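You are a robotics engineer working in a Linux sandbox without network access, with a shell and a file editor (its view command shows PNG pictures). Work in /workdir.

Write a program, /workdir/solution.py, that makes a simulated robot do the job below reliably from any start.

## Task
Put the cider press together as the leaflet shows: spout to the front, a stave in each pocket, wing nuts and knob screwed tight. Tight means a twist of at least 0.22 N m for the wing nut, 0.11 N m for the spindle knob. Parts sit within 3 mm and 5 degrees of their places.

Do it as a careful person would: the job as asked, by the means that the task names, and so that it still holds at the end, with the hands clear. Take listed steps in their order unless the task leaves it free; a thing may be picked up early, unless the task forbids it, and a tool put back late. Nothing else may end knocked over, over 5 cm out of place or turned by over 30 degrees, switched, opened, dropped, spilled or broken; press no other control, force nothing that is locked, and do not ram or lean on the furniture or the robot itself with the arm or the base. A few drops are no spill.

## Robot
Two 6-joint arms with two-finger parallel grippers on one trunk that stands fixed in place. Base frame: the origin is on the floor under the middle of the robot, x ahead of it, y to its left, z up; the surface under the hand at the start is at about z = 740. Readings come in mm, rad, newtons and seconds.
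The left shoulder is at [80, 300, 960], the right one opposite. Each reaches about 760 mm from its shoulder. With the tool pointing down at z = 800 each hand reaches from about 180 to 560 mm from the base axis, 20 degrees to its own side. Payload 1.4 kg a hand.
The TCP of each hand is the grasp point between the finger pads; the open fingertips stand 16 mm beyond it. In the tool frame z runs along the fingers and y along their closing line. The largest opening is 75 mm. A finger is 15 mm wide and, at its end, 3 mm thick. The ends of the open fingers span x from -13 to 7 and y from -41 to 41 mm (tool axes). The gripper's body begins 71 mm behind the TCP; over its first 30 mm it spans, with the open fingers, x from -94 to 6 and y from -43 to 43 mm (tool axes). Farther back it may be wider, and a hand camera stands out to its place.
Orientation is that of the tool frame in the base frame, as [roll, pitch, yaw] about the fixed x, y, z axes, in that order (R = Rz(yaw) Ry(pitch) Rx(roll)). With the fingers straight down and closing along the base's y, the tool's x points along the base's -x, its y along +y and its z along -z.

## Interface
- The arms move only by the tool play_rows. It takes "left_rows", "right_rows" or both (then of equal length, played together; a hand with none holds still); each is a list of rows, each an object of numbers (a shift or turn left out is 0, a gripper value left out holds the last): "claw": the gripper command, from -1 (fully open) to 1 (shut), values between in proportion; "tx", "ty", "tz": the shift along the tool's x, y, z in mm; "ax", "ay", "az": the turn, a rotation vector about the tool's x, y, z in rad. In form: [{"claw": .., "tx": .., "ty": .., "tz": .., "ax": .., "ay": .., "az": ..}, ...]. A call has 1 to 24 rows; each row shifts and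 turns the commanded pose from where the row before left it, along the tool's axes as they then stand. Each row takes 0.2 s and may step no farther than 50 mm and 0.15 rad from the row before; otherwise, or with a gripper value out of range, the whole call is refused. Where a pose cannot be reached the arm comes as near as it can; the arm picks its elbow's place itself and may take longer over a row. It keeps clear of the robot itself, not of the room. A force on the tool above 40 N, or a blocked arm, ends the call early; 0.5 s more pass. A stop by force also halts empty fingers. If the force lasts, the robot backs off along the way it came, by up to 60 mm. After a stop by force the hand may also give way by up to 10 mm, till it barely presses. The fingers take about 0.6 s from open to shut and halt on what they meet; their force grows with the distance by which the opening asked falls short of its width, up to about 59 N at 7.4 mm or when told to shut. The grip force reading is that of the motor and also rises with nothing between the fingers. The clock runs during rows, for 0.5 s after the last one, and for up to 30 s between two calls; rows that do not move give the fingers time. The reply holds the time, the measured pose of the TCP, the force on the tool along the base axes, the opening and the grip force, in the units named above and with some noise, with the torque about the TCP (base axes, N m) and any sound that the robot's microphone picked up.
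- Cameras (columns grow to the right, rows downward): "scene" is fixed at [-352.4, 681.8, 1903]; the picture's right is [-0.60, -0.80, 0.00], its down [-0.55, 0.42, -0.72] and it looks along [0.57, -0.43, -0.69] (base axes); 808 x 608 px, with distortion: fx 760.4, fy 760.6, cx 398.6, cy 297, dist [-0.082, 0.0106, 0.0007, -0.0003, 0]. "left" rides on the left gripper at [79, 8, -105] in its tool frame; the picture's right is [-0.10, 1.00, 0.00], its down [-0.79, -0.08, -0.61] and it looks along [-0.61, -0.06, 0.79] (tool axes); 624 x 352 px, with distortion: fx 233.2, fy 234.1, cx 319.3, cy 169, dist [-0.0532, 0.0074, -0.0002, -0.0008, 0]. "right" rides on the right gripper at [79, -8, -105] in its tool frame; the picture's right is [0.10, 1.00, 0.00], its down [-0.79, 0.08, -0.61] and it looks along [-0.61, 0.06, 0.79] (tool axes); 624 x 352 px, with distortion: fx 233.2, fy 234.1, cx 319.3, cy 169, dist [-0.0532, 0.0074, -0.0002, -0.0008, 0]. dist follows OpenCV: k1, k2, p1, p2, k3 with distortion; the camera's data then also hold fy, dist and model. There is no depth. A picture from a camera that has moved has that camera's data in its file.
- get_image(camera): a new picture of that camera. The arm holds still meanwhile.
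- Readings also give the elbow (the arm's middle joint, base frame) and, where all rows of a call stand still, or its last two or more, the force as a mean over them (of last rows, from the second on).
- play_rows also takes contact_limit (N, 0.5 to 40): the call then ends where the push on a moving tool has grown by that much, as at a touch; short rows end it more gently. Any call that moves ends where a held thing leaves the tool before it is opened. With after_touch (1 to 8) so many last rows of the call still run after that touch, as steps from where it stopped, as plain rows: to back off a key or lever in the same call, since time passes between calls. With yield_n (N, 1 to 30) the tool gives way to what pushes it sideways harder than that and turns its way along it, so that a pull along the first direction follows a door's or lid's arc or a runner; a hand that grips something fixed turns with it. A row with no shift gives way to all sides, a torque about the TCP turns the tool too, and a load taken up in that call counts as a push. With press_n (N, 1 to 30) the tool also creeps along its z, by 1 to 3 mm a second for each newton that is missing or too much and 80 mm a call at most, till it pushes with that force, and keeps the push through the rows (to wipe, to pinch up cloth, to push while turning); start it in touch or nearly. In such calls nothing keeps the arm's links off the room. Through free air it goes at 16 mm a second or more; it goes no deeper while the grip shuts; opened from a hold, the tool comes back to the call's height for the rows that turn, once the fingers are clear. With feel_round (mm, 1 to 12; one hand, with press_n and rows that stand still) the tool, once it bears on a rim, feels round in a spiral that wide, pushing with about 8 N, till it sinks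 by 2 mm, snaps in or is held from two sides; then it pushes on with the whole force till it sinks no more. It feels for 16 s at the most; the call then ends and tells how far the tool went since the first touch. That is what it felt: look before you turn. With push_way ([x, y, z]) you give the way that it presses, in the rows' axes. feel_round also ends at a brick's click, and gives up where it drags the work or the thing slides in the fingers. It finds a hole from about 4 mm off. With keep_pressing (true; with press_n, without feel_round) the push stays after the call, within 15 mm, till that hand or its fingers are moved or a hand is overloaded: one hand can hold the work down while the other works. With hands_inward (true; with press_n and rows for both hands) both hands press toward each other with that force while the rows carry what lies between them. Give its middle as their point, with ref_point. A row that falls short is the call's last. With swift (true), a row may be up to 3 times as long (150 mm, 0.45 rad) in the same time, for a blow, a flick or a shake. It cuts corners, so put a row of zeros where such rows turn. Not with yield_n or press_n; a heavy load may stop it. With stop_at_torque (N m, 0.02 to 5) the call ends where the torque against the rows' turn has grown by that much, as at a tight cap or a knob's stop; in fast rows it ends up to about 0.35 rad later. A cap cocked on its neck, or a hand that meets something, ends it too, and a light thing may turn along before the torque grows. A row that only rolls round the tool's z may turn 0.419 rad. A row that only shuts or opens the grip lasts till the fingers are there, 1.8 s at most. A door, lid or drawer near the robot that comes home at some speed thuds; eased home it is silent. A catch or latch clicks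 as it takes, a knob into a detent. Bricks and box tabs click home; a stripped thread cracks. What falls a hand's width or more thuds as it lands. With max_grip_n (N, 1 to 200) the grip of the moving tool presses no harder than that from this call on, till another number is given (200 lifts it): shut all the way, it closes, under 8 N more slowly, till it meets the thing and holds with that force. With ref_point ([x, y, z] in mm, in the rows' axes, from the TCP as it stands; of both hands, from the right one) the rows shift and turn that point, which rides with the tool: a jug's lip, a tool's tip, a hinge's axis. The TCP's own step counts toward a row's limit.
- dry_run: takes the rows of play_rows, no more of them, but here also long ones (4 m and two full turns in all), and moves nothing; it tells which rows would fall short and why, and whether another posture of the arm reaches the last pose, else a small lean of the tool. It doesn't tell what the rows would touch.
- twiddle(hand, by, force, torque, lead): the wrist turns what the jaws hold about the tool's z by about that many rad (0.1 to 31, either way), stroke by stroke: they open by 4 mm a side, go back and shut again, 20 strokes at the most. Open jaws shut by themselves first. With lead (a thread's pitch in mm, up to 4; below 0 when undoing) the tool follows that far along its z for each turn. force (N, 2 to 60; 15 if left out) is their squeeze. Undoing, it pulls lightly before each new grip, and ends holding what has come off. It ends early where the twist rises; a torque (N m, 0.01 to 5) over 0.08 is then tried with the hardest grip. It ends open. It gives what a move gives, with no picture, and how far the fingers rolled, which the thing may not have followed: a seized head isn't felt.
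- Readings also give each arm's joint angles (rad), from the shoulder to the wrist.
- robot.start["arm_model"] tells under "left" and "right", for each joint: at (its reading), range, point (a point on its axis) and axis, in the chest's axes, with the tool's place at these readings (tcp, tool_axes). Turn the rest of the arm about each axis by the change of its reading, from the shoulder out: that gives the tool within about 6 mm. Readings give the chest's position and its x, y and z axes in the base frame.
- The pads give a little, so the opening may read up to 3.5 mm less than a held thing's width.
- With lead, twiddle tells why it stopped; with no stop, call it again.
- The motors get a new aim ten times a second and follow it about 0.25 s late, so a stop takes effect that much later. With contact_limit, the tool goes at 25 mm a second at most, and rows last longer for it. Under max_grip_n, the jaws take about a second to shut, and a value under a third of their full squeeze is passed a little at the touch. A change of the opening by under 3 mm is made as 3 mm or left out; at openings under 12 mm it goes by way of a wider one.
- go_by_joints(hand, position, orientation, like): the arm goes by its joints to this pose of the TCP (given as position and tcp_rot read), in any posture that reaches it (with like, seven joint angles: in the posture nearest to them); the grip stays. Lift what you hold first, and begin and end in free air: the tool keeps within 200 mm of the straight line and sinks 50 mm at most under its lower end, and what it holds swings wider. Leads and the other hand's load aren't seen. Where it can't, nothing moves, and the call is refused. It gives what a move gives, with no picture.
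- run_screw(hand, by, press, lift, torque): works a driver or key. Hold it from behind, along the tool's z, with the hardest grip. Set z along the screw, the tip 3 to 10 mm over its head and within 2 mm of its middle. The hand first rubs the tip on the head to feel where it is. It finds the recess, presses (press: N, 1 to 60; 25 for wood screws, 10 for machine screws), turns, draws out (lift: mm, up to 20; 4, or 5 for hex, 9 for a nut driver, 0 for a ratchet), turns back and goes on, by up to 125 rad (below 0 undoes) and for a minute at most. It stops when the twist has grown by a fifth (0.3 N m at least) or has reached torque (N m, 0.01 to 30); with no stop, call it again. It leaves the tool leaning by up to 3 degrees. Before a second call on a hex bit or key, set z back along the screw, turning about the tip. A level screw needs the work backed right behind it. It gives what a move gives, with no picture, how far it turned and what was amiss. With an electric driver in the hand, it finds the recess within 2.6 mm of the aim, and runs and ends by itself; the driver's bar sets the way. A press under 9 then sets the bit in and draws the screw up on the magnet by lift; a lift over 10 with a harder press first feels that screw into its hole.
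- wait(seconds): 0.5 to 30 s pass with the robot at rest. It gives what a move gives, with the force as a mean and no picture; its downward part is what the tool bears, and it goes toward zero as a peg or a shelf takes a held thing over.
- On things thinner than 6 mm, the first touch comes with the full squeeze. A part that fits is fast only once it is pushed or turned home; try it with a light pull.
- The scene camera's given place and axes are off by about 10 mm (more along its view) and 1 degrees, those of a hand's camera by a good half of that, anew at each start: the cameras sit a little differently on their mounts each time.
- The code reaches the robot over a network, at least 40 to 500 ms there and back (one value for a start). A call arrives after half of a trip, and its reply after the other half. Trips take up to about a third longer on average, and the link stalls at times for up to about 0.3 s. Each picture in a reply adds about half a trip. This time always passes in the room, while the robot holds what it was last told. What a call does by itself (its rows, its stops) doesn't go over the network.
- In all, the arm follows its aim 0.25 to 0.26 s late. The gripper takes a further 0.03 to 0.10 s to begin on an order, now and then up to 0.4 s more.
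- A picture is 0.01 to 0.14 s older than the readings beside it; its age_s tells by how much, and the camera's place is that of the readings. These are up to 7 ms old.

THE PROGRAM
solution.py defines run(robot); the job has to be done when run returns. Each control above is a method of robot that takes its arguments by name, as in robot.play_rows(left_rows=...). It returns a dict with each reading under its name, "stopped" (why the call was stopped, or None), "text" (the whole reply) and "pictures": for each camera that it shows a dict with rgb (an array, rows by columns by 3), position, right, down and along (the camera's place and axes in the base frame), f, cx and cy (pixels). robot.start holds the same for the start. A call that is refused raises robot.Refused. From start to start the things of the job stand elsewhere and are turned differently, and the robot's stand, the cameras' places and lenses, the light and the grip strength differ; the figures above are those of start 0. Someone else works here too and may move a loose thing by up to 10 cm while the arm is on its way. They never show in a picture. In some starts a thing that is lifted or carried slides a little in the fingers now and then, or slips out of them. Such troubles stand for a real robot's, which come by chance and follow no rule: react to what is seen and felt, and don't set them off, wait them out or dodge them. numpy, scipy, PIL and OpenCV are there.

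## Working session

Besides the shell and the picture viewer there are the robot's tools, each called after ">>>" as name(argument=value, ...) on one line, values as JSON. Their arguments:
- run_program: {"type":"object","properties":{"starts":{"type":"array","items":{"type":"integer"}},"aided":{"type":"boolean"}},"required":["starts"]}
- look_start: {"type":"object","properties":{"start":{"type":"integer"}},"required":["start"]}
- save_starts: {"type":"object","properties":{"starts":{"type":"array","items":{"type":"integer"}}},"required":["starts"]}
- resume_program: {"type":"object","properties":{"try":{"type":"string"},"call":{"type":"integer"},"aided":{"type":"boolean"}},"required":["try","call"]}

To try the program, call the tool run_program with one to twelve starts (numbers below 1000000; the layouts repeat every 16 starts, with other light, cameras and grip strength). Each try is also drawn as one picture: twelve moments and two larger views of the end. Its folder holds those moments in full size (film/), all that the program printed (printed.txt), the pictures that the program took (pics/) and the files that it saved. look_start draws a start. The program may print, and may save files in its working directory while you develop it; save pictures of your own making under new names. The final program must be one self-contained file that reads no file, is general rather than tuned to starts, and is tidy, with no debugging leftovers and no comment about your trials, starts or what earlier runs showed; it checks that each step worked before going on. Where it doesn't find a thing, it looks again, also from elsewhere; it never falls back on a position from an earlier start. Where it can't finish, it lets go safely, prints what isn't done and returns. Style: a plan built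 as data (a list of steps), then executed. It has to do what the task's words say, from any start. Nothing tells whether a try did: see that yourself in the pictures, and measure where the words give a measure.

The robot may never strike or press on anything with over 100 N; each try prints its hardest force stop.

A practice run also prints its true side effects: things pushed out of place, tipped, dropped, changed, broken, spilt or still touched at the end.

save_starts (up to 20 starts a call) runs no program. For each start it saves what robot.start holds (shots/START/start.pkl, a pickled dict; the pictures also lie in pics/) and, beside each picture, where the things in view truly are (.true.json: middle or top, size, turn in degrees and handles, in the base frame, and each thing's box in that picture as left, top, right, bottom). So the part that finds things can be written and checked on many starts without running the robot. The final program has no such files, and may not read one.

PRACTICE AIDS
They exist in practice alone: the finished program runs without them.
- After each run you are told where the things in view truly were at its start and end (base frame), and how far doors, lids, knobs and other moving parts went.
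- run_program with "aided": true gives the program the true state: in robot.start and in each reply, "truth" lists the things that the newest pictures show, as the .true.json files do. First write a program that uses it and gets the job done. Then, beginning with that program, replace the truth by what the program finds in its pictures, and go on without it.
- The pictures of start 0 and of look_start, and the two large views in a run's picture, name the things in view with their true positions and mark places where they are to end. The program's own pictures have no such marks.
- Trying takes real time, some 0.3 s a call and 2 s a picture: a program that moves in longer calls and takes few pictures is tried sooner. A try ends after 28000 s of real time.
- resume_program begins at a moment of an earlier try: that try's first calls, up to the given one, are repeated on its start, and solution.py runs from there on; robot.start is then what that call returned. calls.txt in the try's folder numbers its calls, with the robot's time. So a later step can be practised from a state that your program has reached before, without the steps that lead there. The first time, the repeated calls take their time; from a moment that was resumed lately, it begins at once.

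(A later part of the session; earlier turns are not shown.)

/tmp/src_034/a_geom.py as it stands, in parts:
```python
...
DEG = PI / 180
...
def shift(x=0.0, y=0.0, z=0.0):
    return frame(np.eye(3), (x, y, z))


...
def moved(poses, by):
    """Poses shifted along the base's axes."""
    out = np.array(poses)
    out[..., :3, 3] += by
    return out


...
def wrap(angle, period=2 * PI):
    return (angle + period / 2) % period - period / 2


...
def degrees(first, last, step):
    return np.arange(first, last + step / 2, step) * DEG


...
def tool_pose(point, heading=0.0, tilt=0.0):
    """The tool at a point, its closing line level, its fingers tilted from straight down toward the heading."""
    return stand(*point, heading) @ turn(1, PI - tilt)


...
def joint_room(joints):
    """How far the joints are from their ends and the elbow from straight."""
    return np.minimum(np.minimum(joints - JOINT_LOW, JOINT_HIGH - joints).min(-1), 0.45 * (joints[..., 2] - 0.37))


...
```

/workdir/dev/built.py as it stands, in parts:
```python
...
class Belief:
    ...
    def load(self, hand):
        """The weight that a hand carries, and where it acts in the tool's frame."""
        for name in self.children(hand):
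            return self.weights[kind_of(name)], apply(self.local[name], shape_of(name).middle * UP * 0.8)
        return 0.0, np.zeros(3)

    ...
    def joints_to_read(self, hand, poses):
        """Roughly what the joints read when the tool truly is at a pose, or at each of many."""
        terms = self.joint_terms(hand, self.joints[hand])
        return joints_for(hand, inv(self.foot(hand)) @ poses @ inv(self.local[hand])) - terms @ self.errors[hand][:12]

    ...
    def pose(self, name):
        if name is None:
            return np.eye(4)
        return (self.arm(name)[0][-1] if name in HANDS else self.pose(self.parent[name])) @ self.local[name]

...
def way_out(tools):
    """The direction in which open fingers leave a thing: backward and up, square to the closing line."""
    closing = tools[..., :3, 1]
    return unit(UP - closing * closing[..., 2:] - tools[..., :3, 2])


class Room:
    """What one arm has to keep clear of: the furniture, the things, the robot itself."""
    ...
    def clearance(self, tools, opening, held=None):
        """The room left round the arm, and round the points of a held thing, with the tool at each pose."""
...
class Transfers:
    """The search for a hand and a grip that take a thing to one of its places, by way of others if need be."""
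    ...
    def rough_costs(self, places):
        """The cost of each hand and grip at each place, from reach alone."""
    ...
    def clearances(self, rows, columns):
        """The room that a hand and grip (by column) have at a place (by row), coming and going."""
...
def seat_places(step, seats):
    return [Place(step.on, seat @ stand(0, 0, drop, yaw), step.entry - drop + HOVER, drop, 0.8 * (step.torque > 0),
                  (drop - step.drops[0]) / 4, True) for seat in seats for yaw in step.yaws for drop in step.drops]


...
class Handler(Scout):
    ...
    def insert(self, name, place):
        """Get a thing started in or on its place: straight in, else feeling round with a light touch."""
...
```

View /workdir/view/a.png

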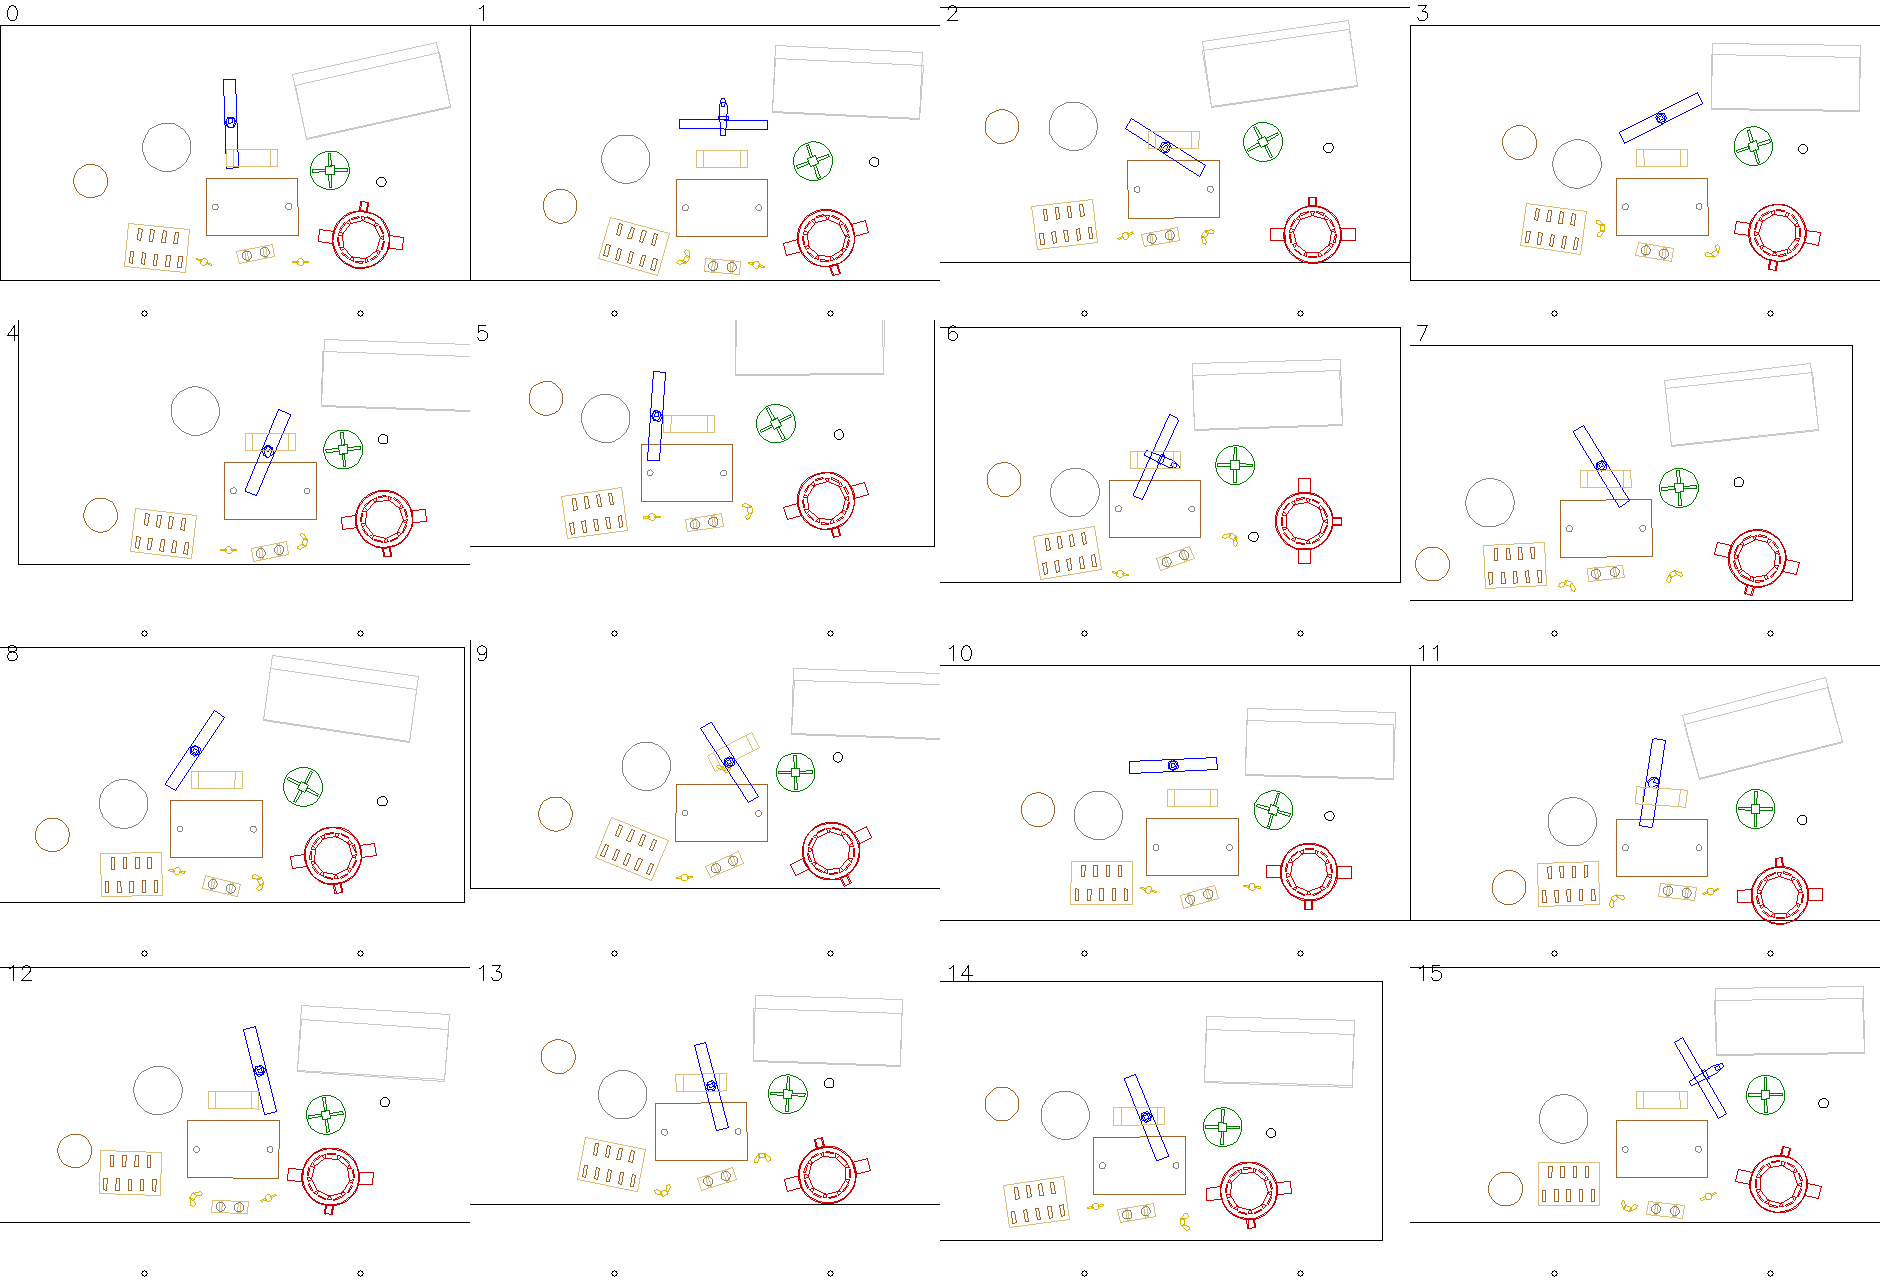

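```bash
cd /workdir; export OMP_NUM_THREADS=1 OPENBLAS_NUM_THREADS=1; cat > dev/t41.py <<'E'
"""Pocket feasibility matrix: each pocket with an empty pan, by hand/width/tilt."""
import sys;sys.path.insert(0,'dev')
from why import *
for s in map(int,sys.argv[1:]):
    B=load(s);B.parent['pan']='base';B.local['pan']=shift(z=BASE_TOP);B.parent['yoke']='cradle';B.local['yoke']=shift(z=9.2)
    st=PLAN[1];n=min(STAVES,key=lambda n:B.pose(n)[0,3]);print('==',s,B.pose('base')[:2,3])
    def feas(goals,row0):
        T=Transfers(B,n,goals);T.places=T.places[:1]+T.goals;C=T.rough_costs(T.places);G=len(T.grips)
        e=np.array([(r,c) for r in ([0] if row0 else range(1,len(C))) for c in np.flatnonzero(np.isfinite(C[r]))])
        if not len(e):return '-'
        cl=np.concatenate([T.clearances(*x.T) for x in np.array_split(e,10) if len(x)])
        t=sorted({('lr'[c//G],T.grips[c%G].width,round(math.degrees(math.acos(min(1,-(B.pose(T.places[r].parent)@T.places[r].pose@T.grips[c%G].pose)[2,2]))))) for (r,c),x in zip(e,cl) if x>0})
        return ' '.join(f'{k[0]}{k[1]}:{v[0][2]}-{v[-1][2]}' for k,v in ((k,list(v)) for k,v in itertools.groupby(t,lambda x:x[:2])))+' best %.1f reach %d'%(cl.max(),len(e))
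    print('  rack',feas([],True))
    for a,p in zip(POCKET_ANGLES,POCKETS):print('  %4.0f'%(wrap(a)/DEG),feas(seat_places(st,[p]),False))
E
python dev/t41.py 1 4 5 14 11; cat /tmp/f1.txt | tail -1; grep -n "^def links" -B14 -A16 src/a_geom.py; grep -n "def joint_room" -A8 src/a_geom.py; grep -n "def tool_pose" -A6 src/a_geom.py
```

```text
== 1 [442.66  -0.01]
  rack l10:0-20 l32:0-40 r32:20-75 best 12.0 reach 132
     0 l10:15-60 l32:25-75 r10:25-60 r32:20-75 best 16.5 reach 1056
    40 l10:15-25 l32:15-60 r32:20-75 best 12.0 reach 786
    80 l10:35-75 l32:10-15 r10:35-75 r32:25-25 best 10.5 reach 1292
   120 l10:0-75 l32:5-10 r10:20-75 r32:5-65 best 16.5 reach 1568
   160 l10:0-30 l32:5-75 r10:5-75 r32:0-75 best 16.5 reach 1790
  -160 l10:5-75 l32:0-75 r10:0-30 r32:0-75 best 16.5 reach 1820
  -120 l10:20-75 l32:20-50 r10:0-75 r32:0-75 best 16.5 reach 1470
   -80 l10:35-75 l32:25-25 r10:35-75 r32:0-15 best 12.0 reach 1338
   -40 l32:25-75 r10:10-25 r32:5-60 best 12.0 reach 846
== 4 [545.22 -51.14]
  rack l10:0-70 l32:0-40 r10:50-75 r32:25-75 best 12.0 reach 166
     0 l32:50-75 r32:30-75 best 12.0 reach 386
    40 r32:30-75 best 12.0 reach 424
    80 l10:35-75 r10:35-75 best 10.5 reach 764
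   120 l10:20-75 l32:70-75 r10:20-75 best 16.5 reach 836
   160 l32:20-75 r10:10-75 r32:10-75 best 16.5 reach 816
  -160 l10:30-75 l32:45-75 r10:0-30 r32:10-75 best 16.5 reach 1134
  -120 l10:35-75 r10:15-75 r32:10-75 best 16.5 reach 988
   -80 l10:60-75 r10:35-75 best 10.5 reach 612
   -40 l32:45-75 r10:25-25 r32:40-75 best 12.0 reach 572
== 5 [595.32  97.36]
  rack l10:0-75 l32:0-40 best 12.0 reach 126
     0 l32:40-75 r32:75-75 best 12.0 reach 144
    40 l32:55-75 r32:65-75 best 12.0 reach 384
    80 l10:35-75 best 10.5 reach 344
   120 l10:25-75 r10:55-75 best 16.5 reach 692
   160 l32:15-75 r10:50-75 best 16.5 reach 398
  -160 l10:20-75 l32:20-75 r32:40-75 best 16.5 reach 660
  -120 l10:25-75 r32:70-75 best 16.5 reach 456
   -80 l10:40-75 r10:50-75 best 10.5 reach 536
   -40 l32:40-75 best 12.0 reach 264
== 14 [448.94 146.46]
  rack l10:0-70 l32:0-40 best 12.0 reach 128
     0 l10:0-60 l32:10-75 r10:50-60 r32:55-75 best 16.5 reach 1056
    40 l10:5-25 l32:5-75 r32:45-75 best 12.0 reach 862
    80 l10:0-75 l32:0-25 best 12.0 reach 1012
   120 l10:20-75 l32:0-75 r10:40-75 best 16.5 reach 1084
   160 l10:0-40 l32:0-75 r10:30-75 best 16.5 reach 1448
  -160 l10:0-75 l32:0-75 r32:25-75 best 16.5 reach 1356
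  -120 l10:20-75 l32:0-35 r32:70-75 best 16.5 reach 1090
   -80 l10:35-75 l32:25-25 r10:35-75 best 10.5 reach 1182
   -40 l10:10-25 l32:10-75 best 12.0 reach 1068
== 11 [442.91  -0.42]
  rack l10:0-30 l32:0-40 best 12.0 reach 120
     0 l10:30-60 l32:25-75 r10:30-60 r32:25-75 best 16.5 reach 958
    40 l10:15-25 l32:15-60 r32:25-75 best 12.0 reach 746
    80 l10:35-75 l32:10-15 r10:35-75 r32:25-25 best 10.5 reach 1244
   120 l10:0-75 l32:5-10 r10:20-75 best 16.5 reach 1334
   160 l10:0-30 l32:5-75 r10:10-75 r32:0-75 best 16.5 reach 1688
  -160 l10:10-75 l32:0-75 r10:0-30 r32:5-75 best 16.5 reach 1692
  -120 l10:20-75 r10:0-75 r32:5-75 best 16.5 reach 1342
   -80 l10:35-75 l32:25-25 r10:35-75 r32:10-15 best 10.5 reach 1240
   -40 l32:25-75 r10:15-25 r32:15-60 best 12.0 reach 760
13: aside lw27t48c8> pa rw3t40c5  lw32t35c3  rw32t60c3  lw10t60c10d4  lw10t70c4  lw10t70c3  lw10t40c1  lw32t15c2  lw10t35c4  lw10t20c2 ho lw14t30c6 pl lw30t60c1 yo lw27t40c2 wa lw25t25c5 wa rw25t35c6 nu lw45t6/80c6 nu lw45t29/65c8 wh rw7t25c30>lw7t30c9 kn rw26t45c21>lw26t45c4 42s
142-JOINT_AXES = (2, 1, 1, 1, 0, 2)
143-JOINT_STEPS = (shift(), shift(20), shift(0, 0, 264), shift(-60, 0, 245), shift(0, 0, 74.05), shift())
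144-WRIST_TO_TCP = np.array([44, 0, 166.3])
145-FOREARM, FOREARM_BEND = math.hypot(60, 245), math.atan2(60, 245)
146-
147-
148-def shoulder(hand):
149-    return np.array([60.0, 300.0 * SIDE[hand], 960.0])
150-
151-
152-def tool_read(reply, hand):
153-    return frame(Rotation.from_euler("xyz", reply[hand + "_tcp_rot"]).as_matrix(), reply[hand + "_position"])
154-
155-
156:def links(hand, joints):
157-    """The frames of the six links and of the tool."""
158-    pose, out = shift(*shoulder(hand)), []
159-    for k, (axis, step) in enumerate(zip(JOINT_AXES, JOINT_STEPS)):
160-        pose = pose @ step @ turn(axis, joints[..., k])
161-        out.append(pose)
162-    return out + [pose @ shift(*WRIST_TO_TCP)]
163-
164-
165-def joints_for(hand, poses):
166-    """The joint angles that put the tool at a pose, or at each of many; too far off, the elbow comes out straight."""
167-    x, y, z = np.moveaxis(poses[..., :3, 3] - poses[..., :3, :3] @ WRIST_TO_TCP - shoulder(hand), -1, 0)
168-    swing = np.arctan2(y, x)
169-    rot = turn(2, -swing) @ poses
170-    pitch = (np.arctan2(rot[..., 0, 2], rot[..., 2, 2]) + 0.5) % (2 * PI) - 0.5
171-    out, up = np.hypot(x, y) - 20 - 74.05 * np.sin(pitch), z - 74.05 * np.cos(pitch)
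172-    bend = np.arccos(np.clip((out * out + up * up - 264 ** 2 - FOREARM ** 2) / (2 * 264 * FOREARM), -1, 1))
179:def joint_room(joints):
180-    """How far the joints are from their ends and the elbow from straight."""
181-    return np.minimum(np.minimum(joints - JOINT_LOW, JOINT_HIGH - joints).min(-1), 0.45 * (joints[..., 2] - 0.37))
182-
183-
184-def lengthwise(joints):
185-    """The part of a shift (3 by 3) that an arm cannot take up because it is nearly straight."""
186-    bend = joints[2] - FOREARM_BEND
187-    along = (turn(2, joints[0]) @ turn(1, joints[1] + bend / 2))[:3, 2]
133:def tool_pose(point, heading=0.0, tilt=0.0):
134-    """The tool at a point, its closing line level, its fingers tilted from straight down toward the heading."""
135-    return stand(*point, heading) @ turn(1, PI - tilt)
136-
137-
138-# ---------------------------------------------------------------- the arms
139-
```

```bash
cd /workdir; export OMP_NUM_THREADS=1 OPENBLAS_NUM_THREADS=1; grep -n "^JOINT_LOW\|^JOINT_HIGH" src/a_geom.py; cat > /tmp/a.py <<'E'
import sys;sys.path.insert(0,'dev')
from why import *
np.set_printoptions(precision=0,suppress=True)
B=load(5)
for n in ('stave 1','stave 5','stave 6','stave 9'):
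  for h in ALONG:
    for t in (40,55,70):
        T=B.pose(n)@tool_pose((0,0,88),h,t*DEG)@shift(*-PAD);j=B.joints_to_read('left',np.array([T,moved(T,50*way_out(T))]))
        print(n,B.pose(n)[:2,3],T[:3,2]*100,j[0]/DEG,joint_room(j)*100,Room(B,'left',[n],False).clearance(T[None],41))
E
python /tmp/a.py
```

```text
140:JOINT_LOW = np.array([-2.58, -1.536, 0.035, -1.536, -1.536, -2.059])
141:JOINT_HIGH = np.array([2.58, 2.059, 3.054, 1.536, 1.536, 2.059])
stave 1 [461. 282.] [ -9.  64. -77.] [ -12.   46.   77.   75.  -34. -117.] [ 2. -2.] [21.]
stave 1 [461. 282.] [-11.  81. -57.] [ -16.   56.   65.   91.  -45. -130.] [-21. -29.] [21.]
stave 1 [461. 282.] [-13.  93. -34.] [ -20.   72.   48.  115.  -53. -148.] [-53. -75.] [12.]
stave 1 [461. 282.] [  9. -64. -77.] [11. 36. 93. 54. 42. 91.] [46. 39.] [-5.]
stave 1 [461. 282.] [ 11. -81. -57.] [ 16.  41.  91.  60.  57. 102.] [29. 19.] [-7.]
stave 1 [461. 282.] [ 13. -93. -34.] [ 20.  51.  83.  76.  69. 120.] [ -3. -17.] [-6.]
stave 5 [441. 416.] [ -8.  64. -76.] [  7.  35.  95.  53. -38. -92.] [45. 39.] [-5.]
stave 5 [441. 416.] [-10.  81. -57.] [   1.   41.   92.   58.  -52. -103.] [27. 17.] [-7.]
stave 5 [441. 416.] [-12.  93. -34.] [  -3.   51.   85.   74.  -65. -121.] [ -5. -19.] [-6.]
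stave 5 [441. 416.] [  8. -64. -77.] [ 29.  45.  78.  75.  39. 116.] [ 4. -1.] [20.]
stave 5 [441. 416.] [ 11. -81. -57.] [ 34.  56.  66.  91.  50. 129.] [-19. -29.] [21.]
stave 5 [441. 416.] [ 12. -93. -34.] [ 38.  71.  49. 115.  57. 147.] [-52. -75.] [20.]
stave 6 [523. 308.] [ -9.  64. -77.] [  -7.   60.   51.   84.  -36. -111.] [  7. -18.] [-9.]
stave 6 [523. 308.] [-11.  81. -57.] [ -11.   74.   31.  103.  -48. -123.] [-26. -54.] [-13.]
stave 6 [523. 308.] [-13.  93. -34.] [ -15.   88.   13.  127.  -57. -142.] [-69. -81.] [-3.]
stave 6 [523. 308.] [  9. -64. -77.] [13. 51. 67. 67. 42. 94.] [36. 17.] [6.]
stave 6 [523. 308.] [ 11. -81. -57.] [ 17.  57.  62.  74.  57. 104.] [24. -0.] [2.]
stave 6 [523. 308.] [ 13. -93. -34.] [ 21.  69.  49.  94.  69. 121.] [-10. -42.] [-2.]
stave 9 [508. 409.] [ -8.  64. -76.] [  5.  50.  68.  66. -38. -95.] [37. 18.] [6.]
stave 9 [508. 409.] [-11.  81. -57.] [   0.   56.   64.   73.  -52. -105.] [22.  1.] [2.]
stave 9 [508. 409.] [-12.  93. -34.] [  -3.   68.   50.   93.  -65. -123.] [ -9. -40.] [-2.]
stave 9 [508. 409.] [  9. -63. -77.] [ 25.  59.  52.  83.  40. 110.] [  9. -16.] [18.]
stave 9 [508. 409.] [ 11. -81. -58.] [ 29.  72.  33. 102.  52. 122.] [-24. -54.] [17.]
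stave 9 [508. 409.] [ 13. -93. -35.] [ 32.  88.  13. 127.  62. 141.] [-69. -81.] [17.]
```

```bash
cd /workdir; wc -l src/*.py; ls dev; ls runs | tail -20
```

```text
   201 src/a_geom.py
    38 src/a_hue.py
   140 src/b_mesh.py
    83 src/c_hand.py
   207 src/d_vision.py
    96 src/e_parts.py
   209 src/f_belief.py
    14 src/g_paint.py
   245 src/h_sight.py
   131 src/i_grips.py
   194 src/j_plan.py
   109 src/k_paths.py
    87 src/l_arms.py
    40 src/m_steps.py
   134 src/n_look.py
   225 src/o_handle.py
    87 src/p_screw.py
   157 src/q_job.py
  2397 total
__pycache__
ba.py
ba1.py
ba2.py
beliefs
build.py
built.py
checkpoints.txt
data.py
dims.json
err1.py
err2.py
err3.py
fr1.py
grip.pkl
grip0.pkl
gripfit.py
gripfit2.py
gripfit3.py
harness.py
kin0.py
lg.sh
lib0.py
load.py
models.py
near.py
s10.pkl
s10b.pkl
sheet.py
show.py
showlog.py
src_v0
t1.py
t10.py
t11.py
t12.py
t13.py
t14.py
t15.py
t16.py
t17.py
t18.py
t19.py
t2.py
t20.py
t21.py
t22.py
t23.py
t24.py
t25.py
t26.py
t27.py
t28.py
t29.py
t3.py
t4.py
t40.py
t41.py
t5.py
t6.py
t7.py
t8.py
t9.py
thr.py
viz.py
why.py
zoom.py
020_start0
021_start0
022_start0
023_start0
024_start0
025_start0
026_start0
027_start0
028_start0
029_start0
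030_start0
031_start0
032_start0
033_start0
034_start0
035_start0
036_start0
037_start2
037_start3
037_start7
```

```bash
cd /workdir; cat src/e_parts.py src/i_grips.py
```

```text
# ---------------------------------------------------------------- the parts

POST_Y, POST_TOP, BASE_TOP, SPINDLE_TOP = 102.0, 215.7, 24.8, 102.4
POCKET_ANGLES = degrees(0, 320, 40)


def base_shape():
    pieces, marks, solids = [block((-79.4, 79.4), (-127.2, 127.2), (0, 24.4), "oak")], [], []
    for side in (-1, 1):
        pieces.append(lathe([(7.9, 24.4), (7.9, 173.7), (5.9, 175.7), (4.8, 175.7), (4.8, POST_TOP)], "steel",
                            shift(0, side * POST_Y), 20))
        marks += [mark for x in (-64.1, 64.1) for mark in circle(4.5, shift(x, side * 111.5, 24.4), 10)]
        solids += [ring(0, 8, 24, 176, side * POST_Y), ring(0, 5, 176, 216, side * POST_Y)]
    return Shape(pieces, marks, solids + [box((-80, 80), (-128, 128), (0, BASE_TOP))])


def pan_shape():
    """The spout points toward -x."""
    pieces = [tube(76.95, 79.95, 0, 23.3, "red", n=54, notch=8 / 77), prism(polygon(24, 77.5), 0.5, 3.2, "red"),
              prism(polygon(9, 50.3), 3.2, 21, "red"), block((-103.8, -77), (-11, 11), (0, 3.2), "red")]
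    near, far = apply(turn(2, -20 * DEG), [(50.3, 16.45, 0), (61.3, 16.45, 0)])[:, :2]
    for angle in POCKET_ANGLES:
        pieces.append(block((61.5, 64.75), (-10.85, 10.85), (3.2, 21), "red", turn(2, angle)))
        pieces.append(prism([near, far, far * (1, -1), near * (1, -1)], 3.2, 21, "red", turn(2, angle + 20 * DEG)))
    pieces += [block((-16.9, 16.9), (77, 117.9), (11.7, 21), "red", turn(2, angle)) for angle in (0, PI)]
    pieces += [block((-103.8, -78), ys, (0, 14.8), "red") for ys in ((8, 11), (-11, -8))]
    marks = circle(9, shift(0, POST_Y, 21)) + circle(9, shift(0, -POST_Y, 21))
    return Shape(pieces, marks, [ring(77, 80, 0, 24), ring(0, 80, 0, 4), ring(0, 65, 0, 21),
                                 box((-17, 17), (80, 118), (12, 21)), box((-17, 17), (-118, -80), (12, 21)),
                                 box((-104, -80), (-11, 11), (0, 15))])


def yoke_shape():
    pieces = [block((-16.8, 16.8), (-122, 122), (18.1, 43.6), "oak"), prism(polygon(6, 13.4, PI / 6), 43.6, 52, "brass"),
              lathe([(7.2, 0), (7.2, 77), (11, 77), (11, 79.5), (3.7, 79.5), (3.7, SPINDLE_TOP)], "steel", n=16),
              block((-4.8, 4.8), (-4.8, 4.8), (79.5, 93.2), "steel")]
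    marks = [mark for y in (-POST_Y, POST_Y) for z in (18.1, 43.6) for mark in circle(5.5, shift(0, y, z), 14)]
    return Shape(pieces, marks, [box((-17, 17), (-122, 122), (18, 44)), ring(0, 14.5, 44, 52), ring(0, 7.2, 0, 77),
                                 ring(0, 11, 77, 79.5), ring(0, 5, 79, SPINDLE_TOP)])


def wheel_shape():
    pieces = [lathe([(48 + 5.75 * math.cos(a), 5.5 + 5.75 * math.sin(a)) for a in degrees(0, 330, 30)], "green",
                    n=40, hollow=True), tube(5.5 * 2 ** 0.5, 11.85 * 2 ** 0.5, 0, 13, "green", turn(2, PI / 4), 4)]
    pieces += [block((11.85, 48), (-3.5, 3.5), (2.2, 8.5), "green", turn(2, a)) for a in degrees(0, 270, 90)]
    return Shape(pieces, (), [ring(42.5, 53.5, 0, 11), box((-12, 12), (-12, 12), (0, 13)),
                              box((-45, 45), (-3.5, 3.5), (2, 8.5)), box((-3.5, 3.5), (-45, 45), (2, 8.5))])


def nut_shape():
    wing = [(7.5, 0), (22.6, 12.8), (22, 21), (15, 21.8), (7.5, 9.4)]
    pieces = [prism(wing, -1.8, 1.8, "brass", turn(2, angle) @ turn(0, PI / 2)) for angle in (0, PI)]
    return Shape(pieces + [tube(5.25, 9.4, 0, 10, "brass", n=20)], (),
                 [ring(0, 9.4, 0, 10), box((9, 22.6), (-1.8, 1.8), (4, 22)), box((-22.6, -9), (-1.8, 1.8), (4, 22))])


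def leaflet_shape():
    board = block((0, 3), (-205, 205), (0, 296), "paper", turn(1, 30 * DEG))
    steps = [box((0.577 * z, 185), (-207, 207), (z, z + 32)) for z in range(0, 256, 32)]
    return Shape([board, block((3, 185), (-205, 205), (0, 2), "paper")], (), steps)


SHAPES = {
    "base": base_shape(), "pan": pan_shape(), "yoke": yoke_shape(), "wheel": wheel_shape(), "nut": nut_shape(),
    "stave": Shape([block((-4.6, 4.6), (-15.6, 15.6), (0, 99.8), "oak")], (), [box((-5, 5), (-16, 16), (0, 100))]),
    "hoop": Shape([lathe([(64, 0), (67, 0), (67, 20.4), (53.3, 20.4), (53.3, 17.4), (64, 17.4)], "steel", n=54,
                         hollow=True)], (), [ring(64, 67, 0, 20.4), ring(53.3, 67, 17.4, 20.4)]),
    "plate": Shape([lathe([(47, 0), (47, 15.4), (14.8, 15.4), (14.8, 99.3)], "oak", n=36)],
                   circle(10.7, shift(0, 0, 99.3)), [ring(0, 47, 0, 16), ring(0, 15, 0, 100)]),
    "washer": Shape([tube(5.5, 12.5, 0, 1.9, "steel", n=24)], (), [ring(0, 12.5, 0, 2)]),
    "knob": Shape([lathe([(13, 0)] + [(13 * math.cos(a), 13 + 9.5 * math.sin(a)) for a in degrees(0, 84, 14)],
                         "black", n=20)], (), [ring(0, 13, 0, 22.5)]),
    "rack": boxes("pine", ((-59.7, 59.7), (-84.8, 84.8), (0, 25.5))),
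    "rest": boxes("pine", ((-17.8, 17.8), (-50, 50), (0, 5.4)), ((-15.9, 15.9), (22.2, 29.8), (5.4, 13.6)),
                  ((-15.9, 15.9), (-29.8, -22.2), (5.4, 13.6))),
    "cradle": boxes("pine", ((-23.8, 23.8), (-50.3, 50.3), (0, 5.4)), ((-23.8, 23.8), (50.3, 69.9), (0, 27.3)),
                    ((-23.8, 23.8), (-69.9, -50.3), (0, 27.3))),
    "leaflet": leaflet_shape()}

WEIGHTS = dict(pan=5.3, stave=0.22, hoop=2.8, plate=1.2, yoke=2.8, washer=0.06, nut=0.35, wheel=3.0, knob=0.15)
STAVES = tuple(f"stave {k + 1}" for k in range(9))
WASHERS, NUTS = ("washer 1", "washer 2"), ("nut 1", "nut 2")
PARTS = ("pan", *STAVES, "hoop", "plate", "yoke", *WASHERS, *NUTS, "wheel", "knob")
# What the rack and the washers' rest hold, and where.
CONTENTS = {
    "rack": dict(zip(STAVES, [stand(-33, y, 6, PI / 2) for y in range(-68, 69, 34)]
                     + [stand(33, y, 6, PI / 2) for y in range(-51, 52, 34)])),
    "rest": dict(zip(WASHERS, (shift(0, -26, 14), shift(0, 26, 14))))}


def kind_of(name):
    return name.split()[0]


def shape_of(name):
    return SHAPES[kind_of(name)]
# ---------------------------------------------------------------- grips and room

# The tool's pose in a thing's frame as the fingers close and once the pads have squared the thing, its width there,
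# the opening before and after, a rating, within how many degrees the pads square it (0 if they do not), and
# whether it keeps still enough in them to be seated.
Grip = collections.namedtuple("Grip", "pose settled width opening cost square firm")
PAD = np.array([-2.0, 0.0, 8.0])
ALONG, ACROSS, ALL_ROUND = (0, PI), (PI / 2, -PI / 2), degrees(0, 345, 15)
FAR = 40.0


def pinches(point, headings, width, spare, cost=0.0, tilts=(-20, 75), back=0.0, poses=(np.eye(4),), square=0.0,
            firm=True, leans=(0,)):
    """Grips with the pads on a point, or that far back from it, at every tilt about the closing line.

    Leaning ones meet the thing's faces at an angle and turn it as they close, which gives some more reach.
    """
    grips = []
    for pose, heading, lean in itertools.product(poses, headings, leans):
        for tilt in degrees(*tilts, 5 if firm and not lean else 10):
            tools = (pose @ stand(*point, heading) @ turn(0, np.array([lean * DEG, 0])) @ tool_pose((0, 0, 0), 0, tilt)
                     @ shift(*-PAD - back * UP))
            grips.append(Grip(*tools, width, width + spare + abs(lean) / 4,
                              cost + min(abs(tilt - 0.3), 1) + (6 + abs(lean) / 4 if lean else 0), square, firm))
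    return grips


def hand_points(opening):
    """Points on the fingers and the gripper's body, for one opening or many, and the room each point needs."""
    fingers, body = finger_points(0.0), GRIPPER_BODY.cloud(13)
    points = np.r_[fingers, body]
    apart = np.r_[np.sign(np.arange(len(fingers)) // 2 % 2 - 0.5), np.zeros(len(body))][:, None] * (0, 0.5, 0)
    return points + np.asarray(opening)[..., None, None] * apart, np.interp(points[:, 2], (-62, -10), (5, 0.5))


def yoke_grips():
    half, fine = turn(2, np.array(ALONG)), degrees(0, 352.5, 7.5)
    for y in (0, 35, 65, 90):
        yield from pinches((0, y, 33), ACROSS, 33.6, 14, (y / 30) ** 2, poses=half[:1 + (y > 0)], square=0.5)
    for y in (-85, -60, -32, 32, 60, 85):
        sides = [shift(6.5 * side, y, 31) @ turn(1, side * PI / 2) @ turn(2, PI / 2) for side in (-1, 1)]
        yield from pinches((0, 0, 0), ALONG, 25.5, 14, 2 + (y / 30) ** 2, (-20, 60), poses=sides, square=0.7,
                           firm=abs(y) < 70, leans=(0, -15, 15, -30, 30))
    yield from pinches((0, 0, 55), degrees(0, 300, 60), 26.8, 14, 1.5, (10, 75))
    yield from pinches((0, 0, 55), degrees(30, 330, 60), 30.6, 12, 5, (10, 75), firm=False)
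    yield from pinches((0, 0, 89), ALONG + ACROSS, 9.6, 14, 4, (10, 110))
    yield from pinches((0, 0, 78), fine, 22, 14, 6, (20, 90), firm=False)
    yield from pinches((0, 0, 99.5), fine, 7.4, 14, 7, (20, 90), 3, firm=False)


@functools.lru_cache(None)
def grips_on(kind):
    """Every way to hold a kind of thing that keeps the rest of the hand off it."""
    rim, half = turn(2, ALL_ROUND), turn(2, np.array(ALONG))
    grips = {
        "pan": lambda: pinches((78.5, 0, 15), ACROSS, 3, 11, 0, (-20, 55), 0, turn(2, degrees(0, 350, 10)), 1.5),
        "stave": lambda: [*pinches((0, 0, 87), ACROSS, 10, 12, square=0.35),
                          *pinches((0, 0, 88), ALONG, 32, 9, 1, square=0.6),
                          *pinches((0, 0, 93), ACROSS, 10, 8, 2, back=3, square=0.35),
                          *pinches((0, 0, 94), ALONG, 32, 6, 3, back=3, square=0.6),
                          *pinches((0, 7, 93), ACROSS, 10, 8, 2.5, back=3, poses=half, square=0.35)],
        "hoop": lambda: pinches((60.2, 0, 17), ACROSS, 13.7, 9, 0, (0, 55), poses=rim),
        "plate": lambda: [*pinches((0, 0, 88), ALL_ROUND, 29.6, 14, 0, (0, 70)),
                          *pinches((0, 0, 93), degrees(0, 352.5, 7.5), 29.6, 14, 3, (70, 80), 3)],
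        "yoke": yoke_grips,
        "washer": lambda: pinches((0, 0, 1), ALL_ROUND, 25, 9, 0, (0, 70), 4),
        "nut": lambda: [*pinches((0, 0, 12), ALONG, 18.8, 10),
                        *pinches((0, 0, 17), ACROSS, 45, 12, 1.5, (-110, 110), 3.5)],
        "wheel": lambda: [*pinches((23, 0, 7), ALONG, 7, 11, 0.5, (0, 65), 4, rim[::6], 1.5),
                          *pinches((29, 0, 7), ALONG, 7, 11, 1.5, (0, 65), 4, rim[::6], 1.5),
                          *pinches((0, 0, 8), degrees(45, 315, 90), 33.4, 9, 0, (0, 65), 3),
                          *pinches((48, 0, 7), ACROSS, 11.5, 11, 5, (0, 60), 4, rim, firm=False)],
        "knob": lambda: pinches((0, 0, 12), ALL_ROUND, 26, 12, 0, (0, 70))}[kind]()
    kept = []
    for grip in grips:
        (shut, _), (wide, need) = hand_points(grip.width), hand_points(grip.opening)
        stem = LIMBS[5].cloud(13) - WRIST_TO_TCP
        checks = (grip.settled, shut, -3.5), (grip.pose, wide, need), (grip.pose, stem, 6), (grip.settled, stem, 6)
        if all((SHAPES[kind].distances(apply(tool, points)) > room).all() for tool, points, room in checks):
            kept.append(grip)
    return kept


def way_out(tools):
    """The direction in which open fingers leave a thing: backward and up, square to the closing line."""
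    closing = tools[..., :3, 1]
    return unit(UP - closing * closing[..., 2:] - tools[..., :3, 2])


class Room:
    """What one arm has to keep clear of: the furniture, the things, the robot itself."""

    def __init__(self, belief, hand, without=(), other_arm=True, more=()):
        self.belief, self.hand = belief, hand
        (front, back), (right, left) = belief.table
        furniture = [((front - 25, back), (right, left + 25), (TABLE - 100, TABLE)),
                     ((back, back + 200), (right, left), (TABLE, 2000)), ((0, back), (right - 200, right), (TABLE, 2000))]
        items = [(boxes("table", ranges), np.eye(4)) for ranges in furniture] + [(TRUNK, np.eye(4)), *more]
        items += [(shape_of(name), belief.pose(name)) for name in belief.things()
                  if name not in without and belief.parent[name] != hand]
        if other_arm:
            items += arm_shapes(belief.arm(OTHER[hand])[0], belief.opening[OTHER[hand]])
        self.items = []
        for shape, pose in items:
            corners = apply(pose, shape.points)
            self.items.append((shape, inv(pose), corners.min(0) - FAR, corners.max(0) + FAR))

    def distances(self, points):
        """How far each point is from everything, up to FAR."""
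        flat = points.reshape(-1, 3)
        out, (x, y, z) = np.full(len(flat), FAR), np.ascontiguousarray(flat.T)
        for shape, back, low, high in self.items:
            near = np.flatnonzero((z < high[2]) & (y > low[1]) & (y < high[1]) & (x > low[0]) & (x < high[0])
                                  & (z > low[2]))
            if len(near):
                out[near] = np.minimum(out[near], shape.distances(apply(back, flat[near])))
        return out.reshape(points.shape[:-1])

    def clearance(self, tools, opening, held=None):
        """The room left round the arm, and round the points of a held thing, with the tool at each pose."""
        frames = self.belief.links_at(self.hand, self.belief.joints_to_read(self.hand, tools))
        points, need = hand_points(opening)
        parts = [(apply(tools, points), need), (apply(tools, LIMBS[5].cloud(13) - WRIST_TO_TCP), 4),
                 (apply(frames[3], LIMBS[3].cloud(22)), 10), (apply(frames[2], LIMBS[2].cloud(28)), 12)]
        if held is not None:
            parts.append((apply(tools, held), 2))
        return np.min([(self.distances(points) - need).min(-1) for points, need in parts], 0)


def arm_shapes(frames, opening):
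    return [(gripper_shape(round(opening), 2.0), frames[-1])] + [(shape, frames[link]) for link, shape in LIMBS.items()]
```

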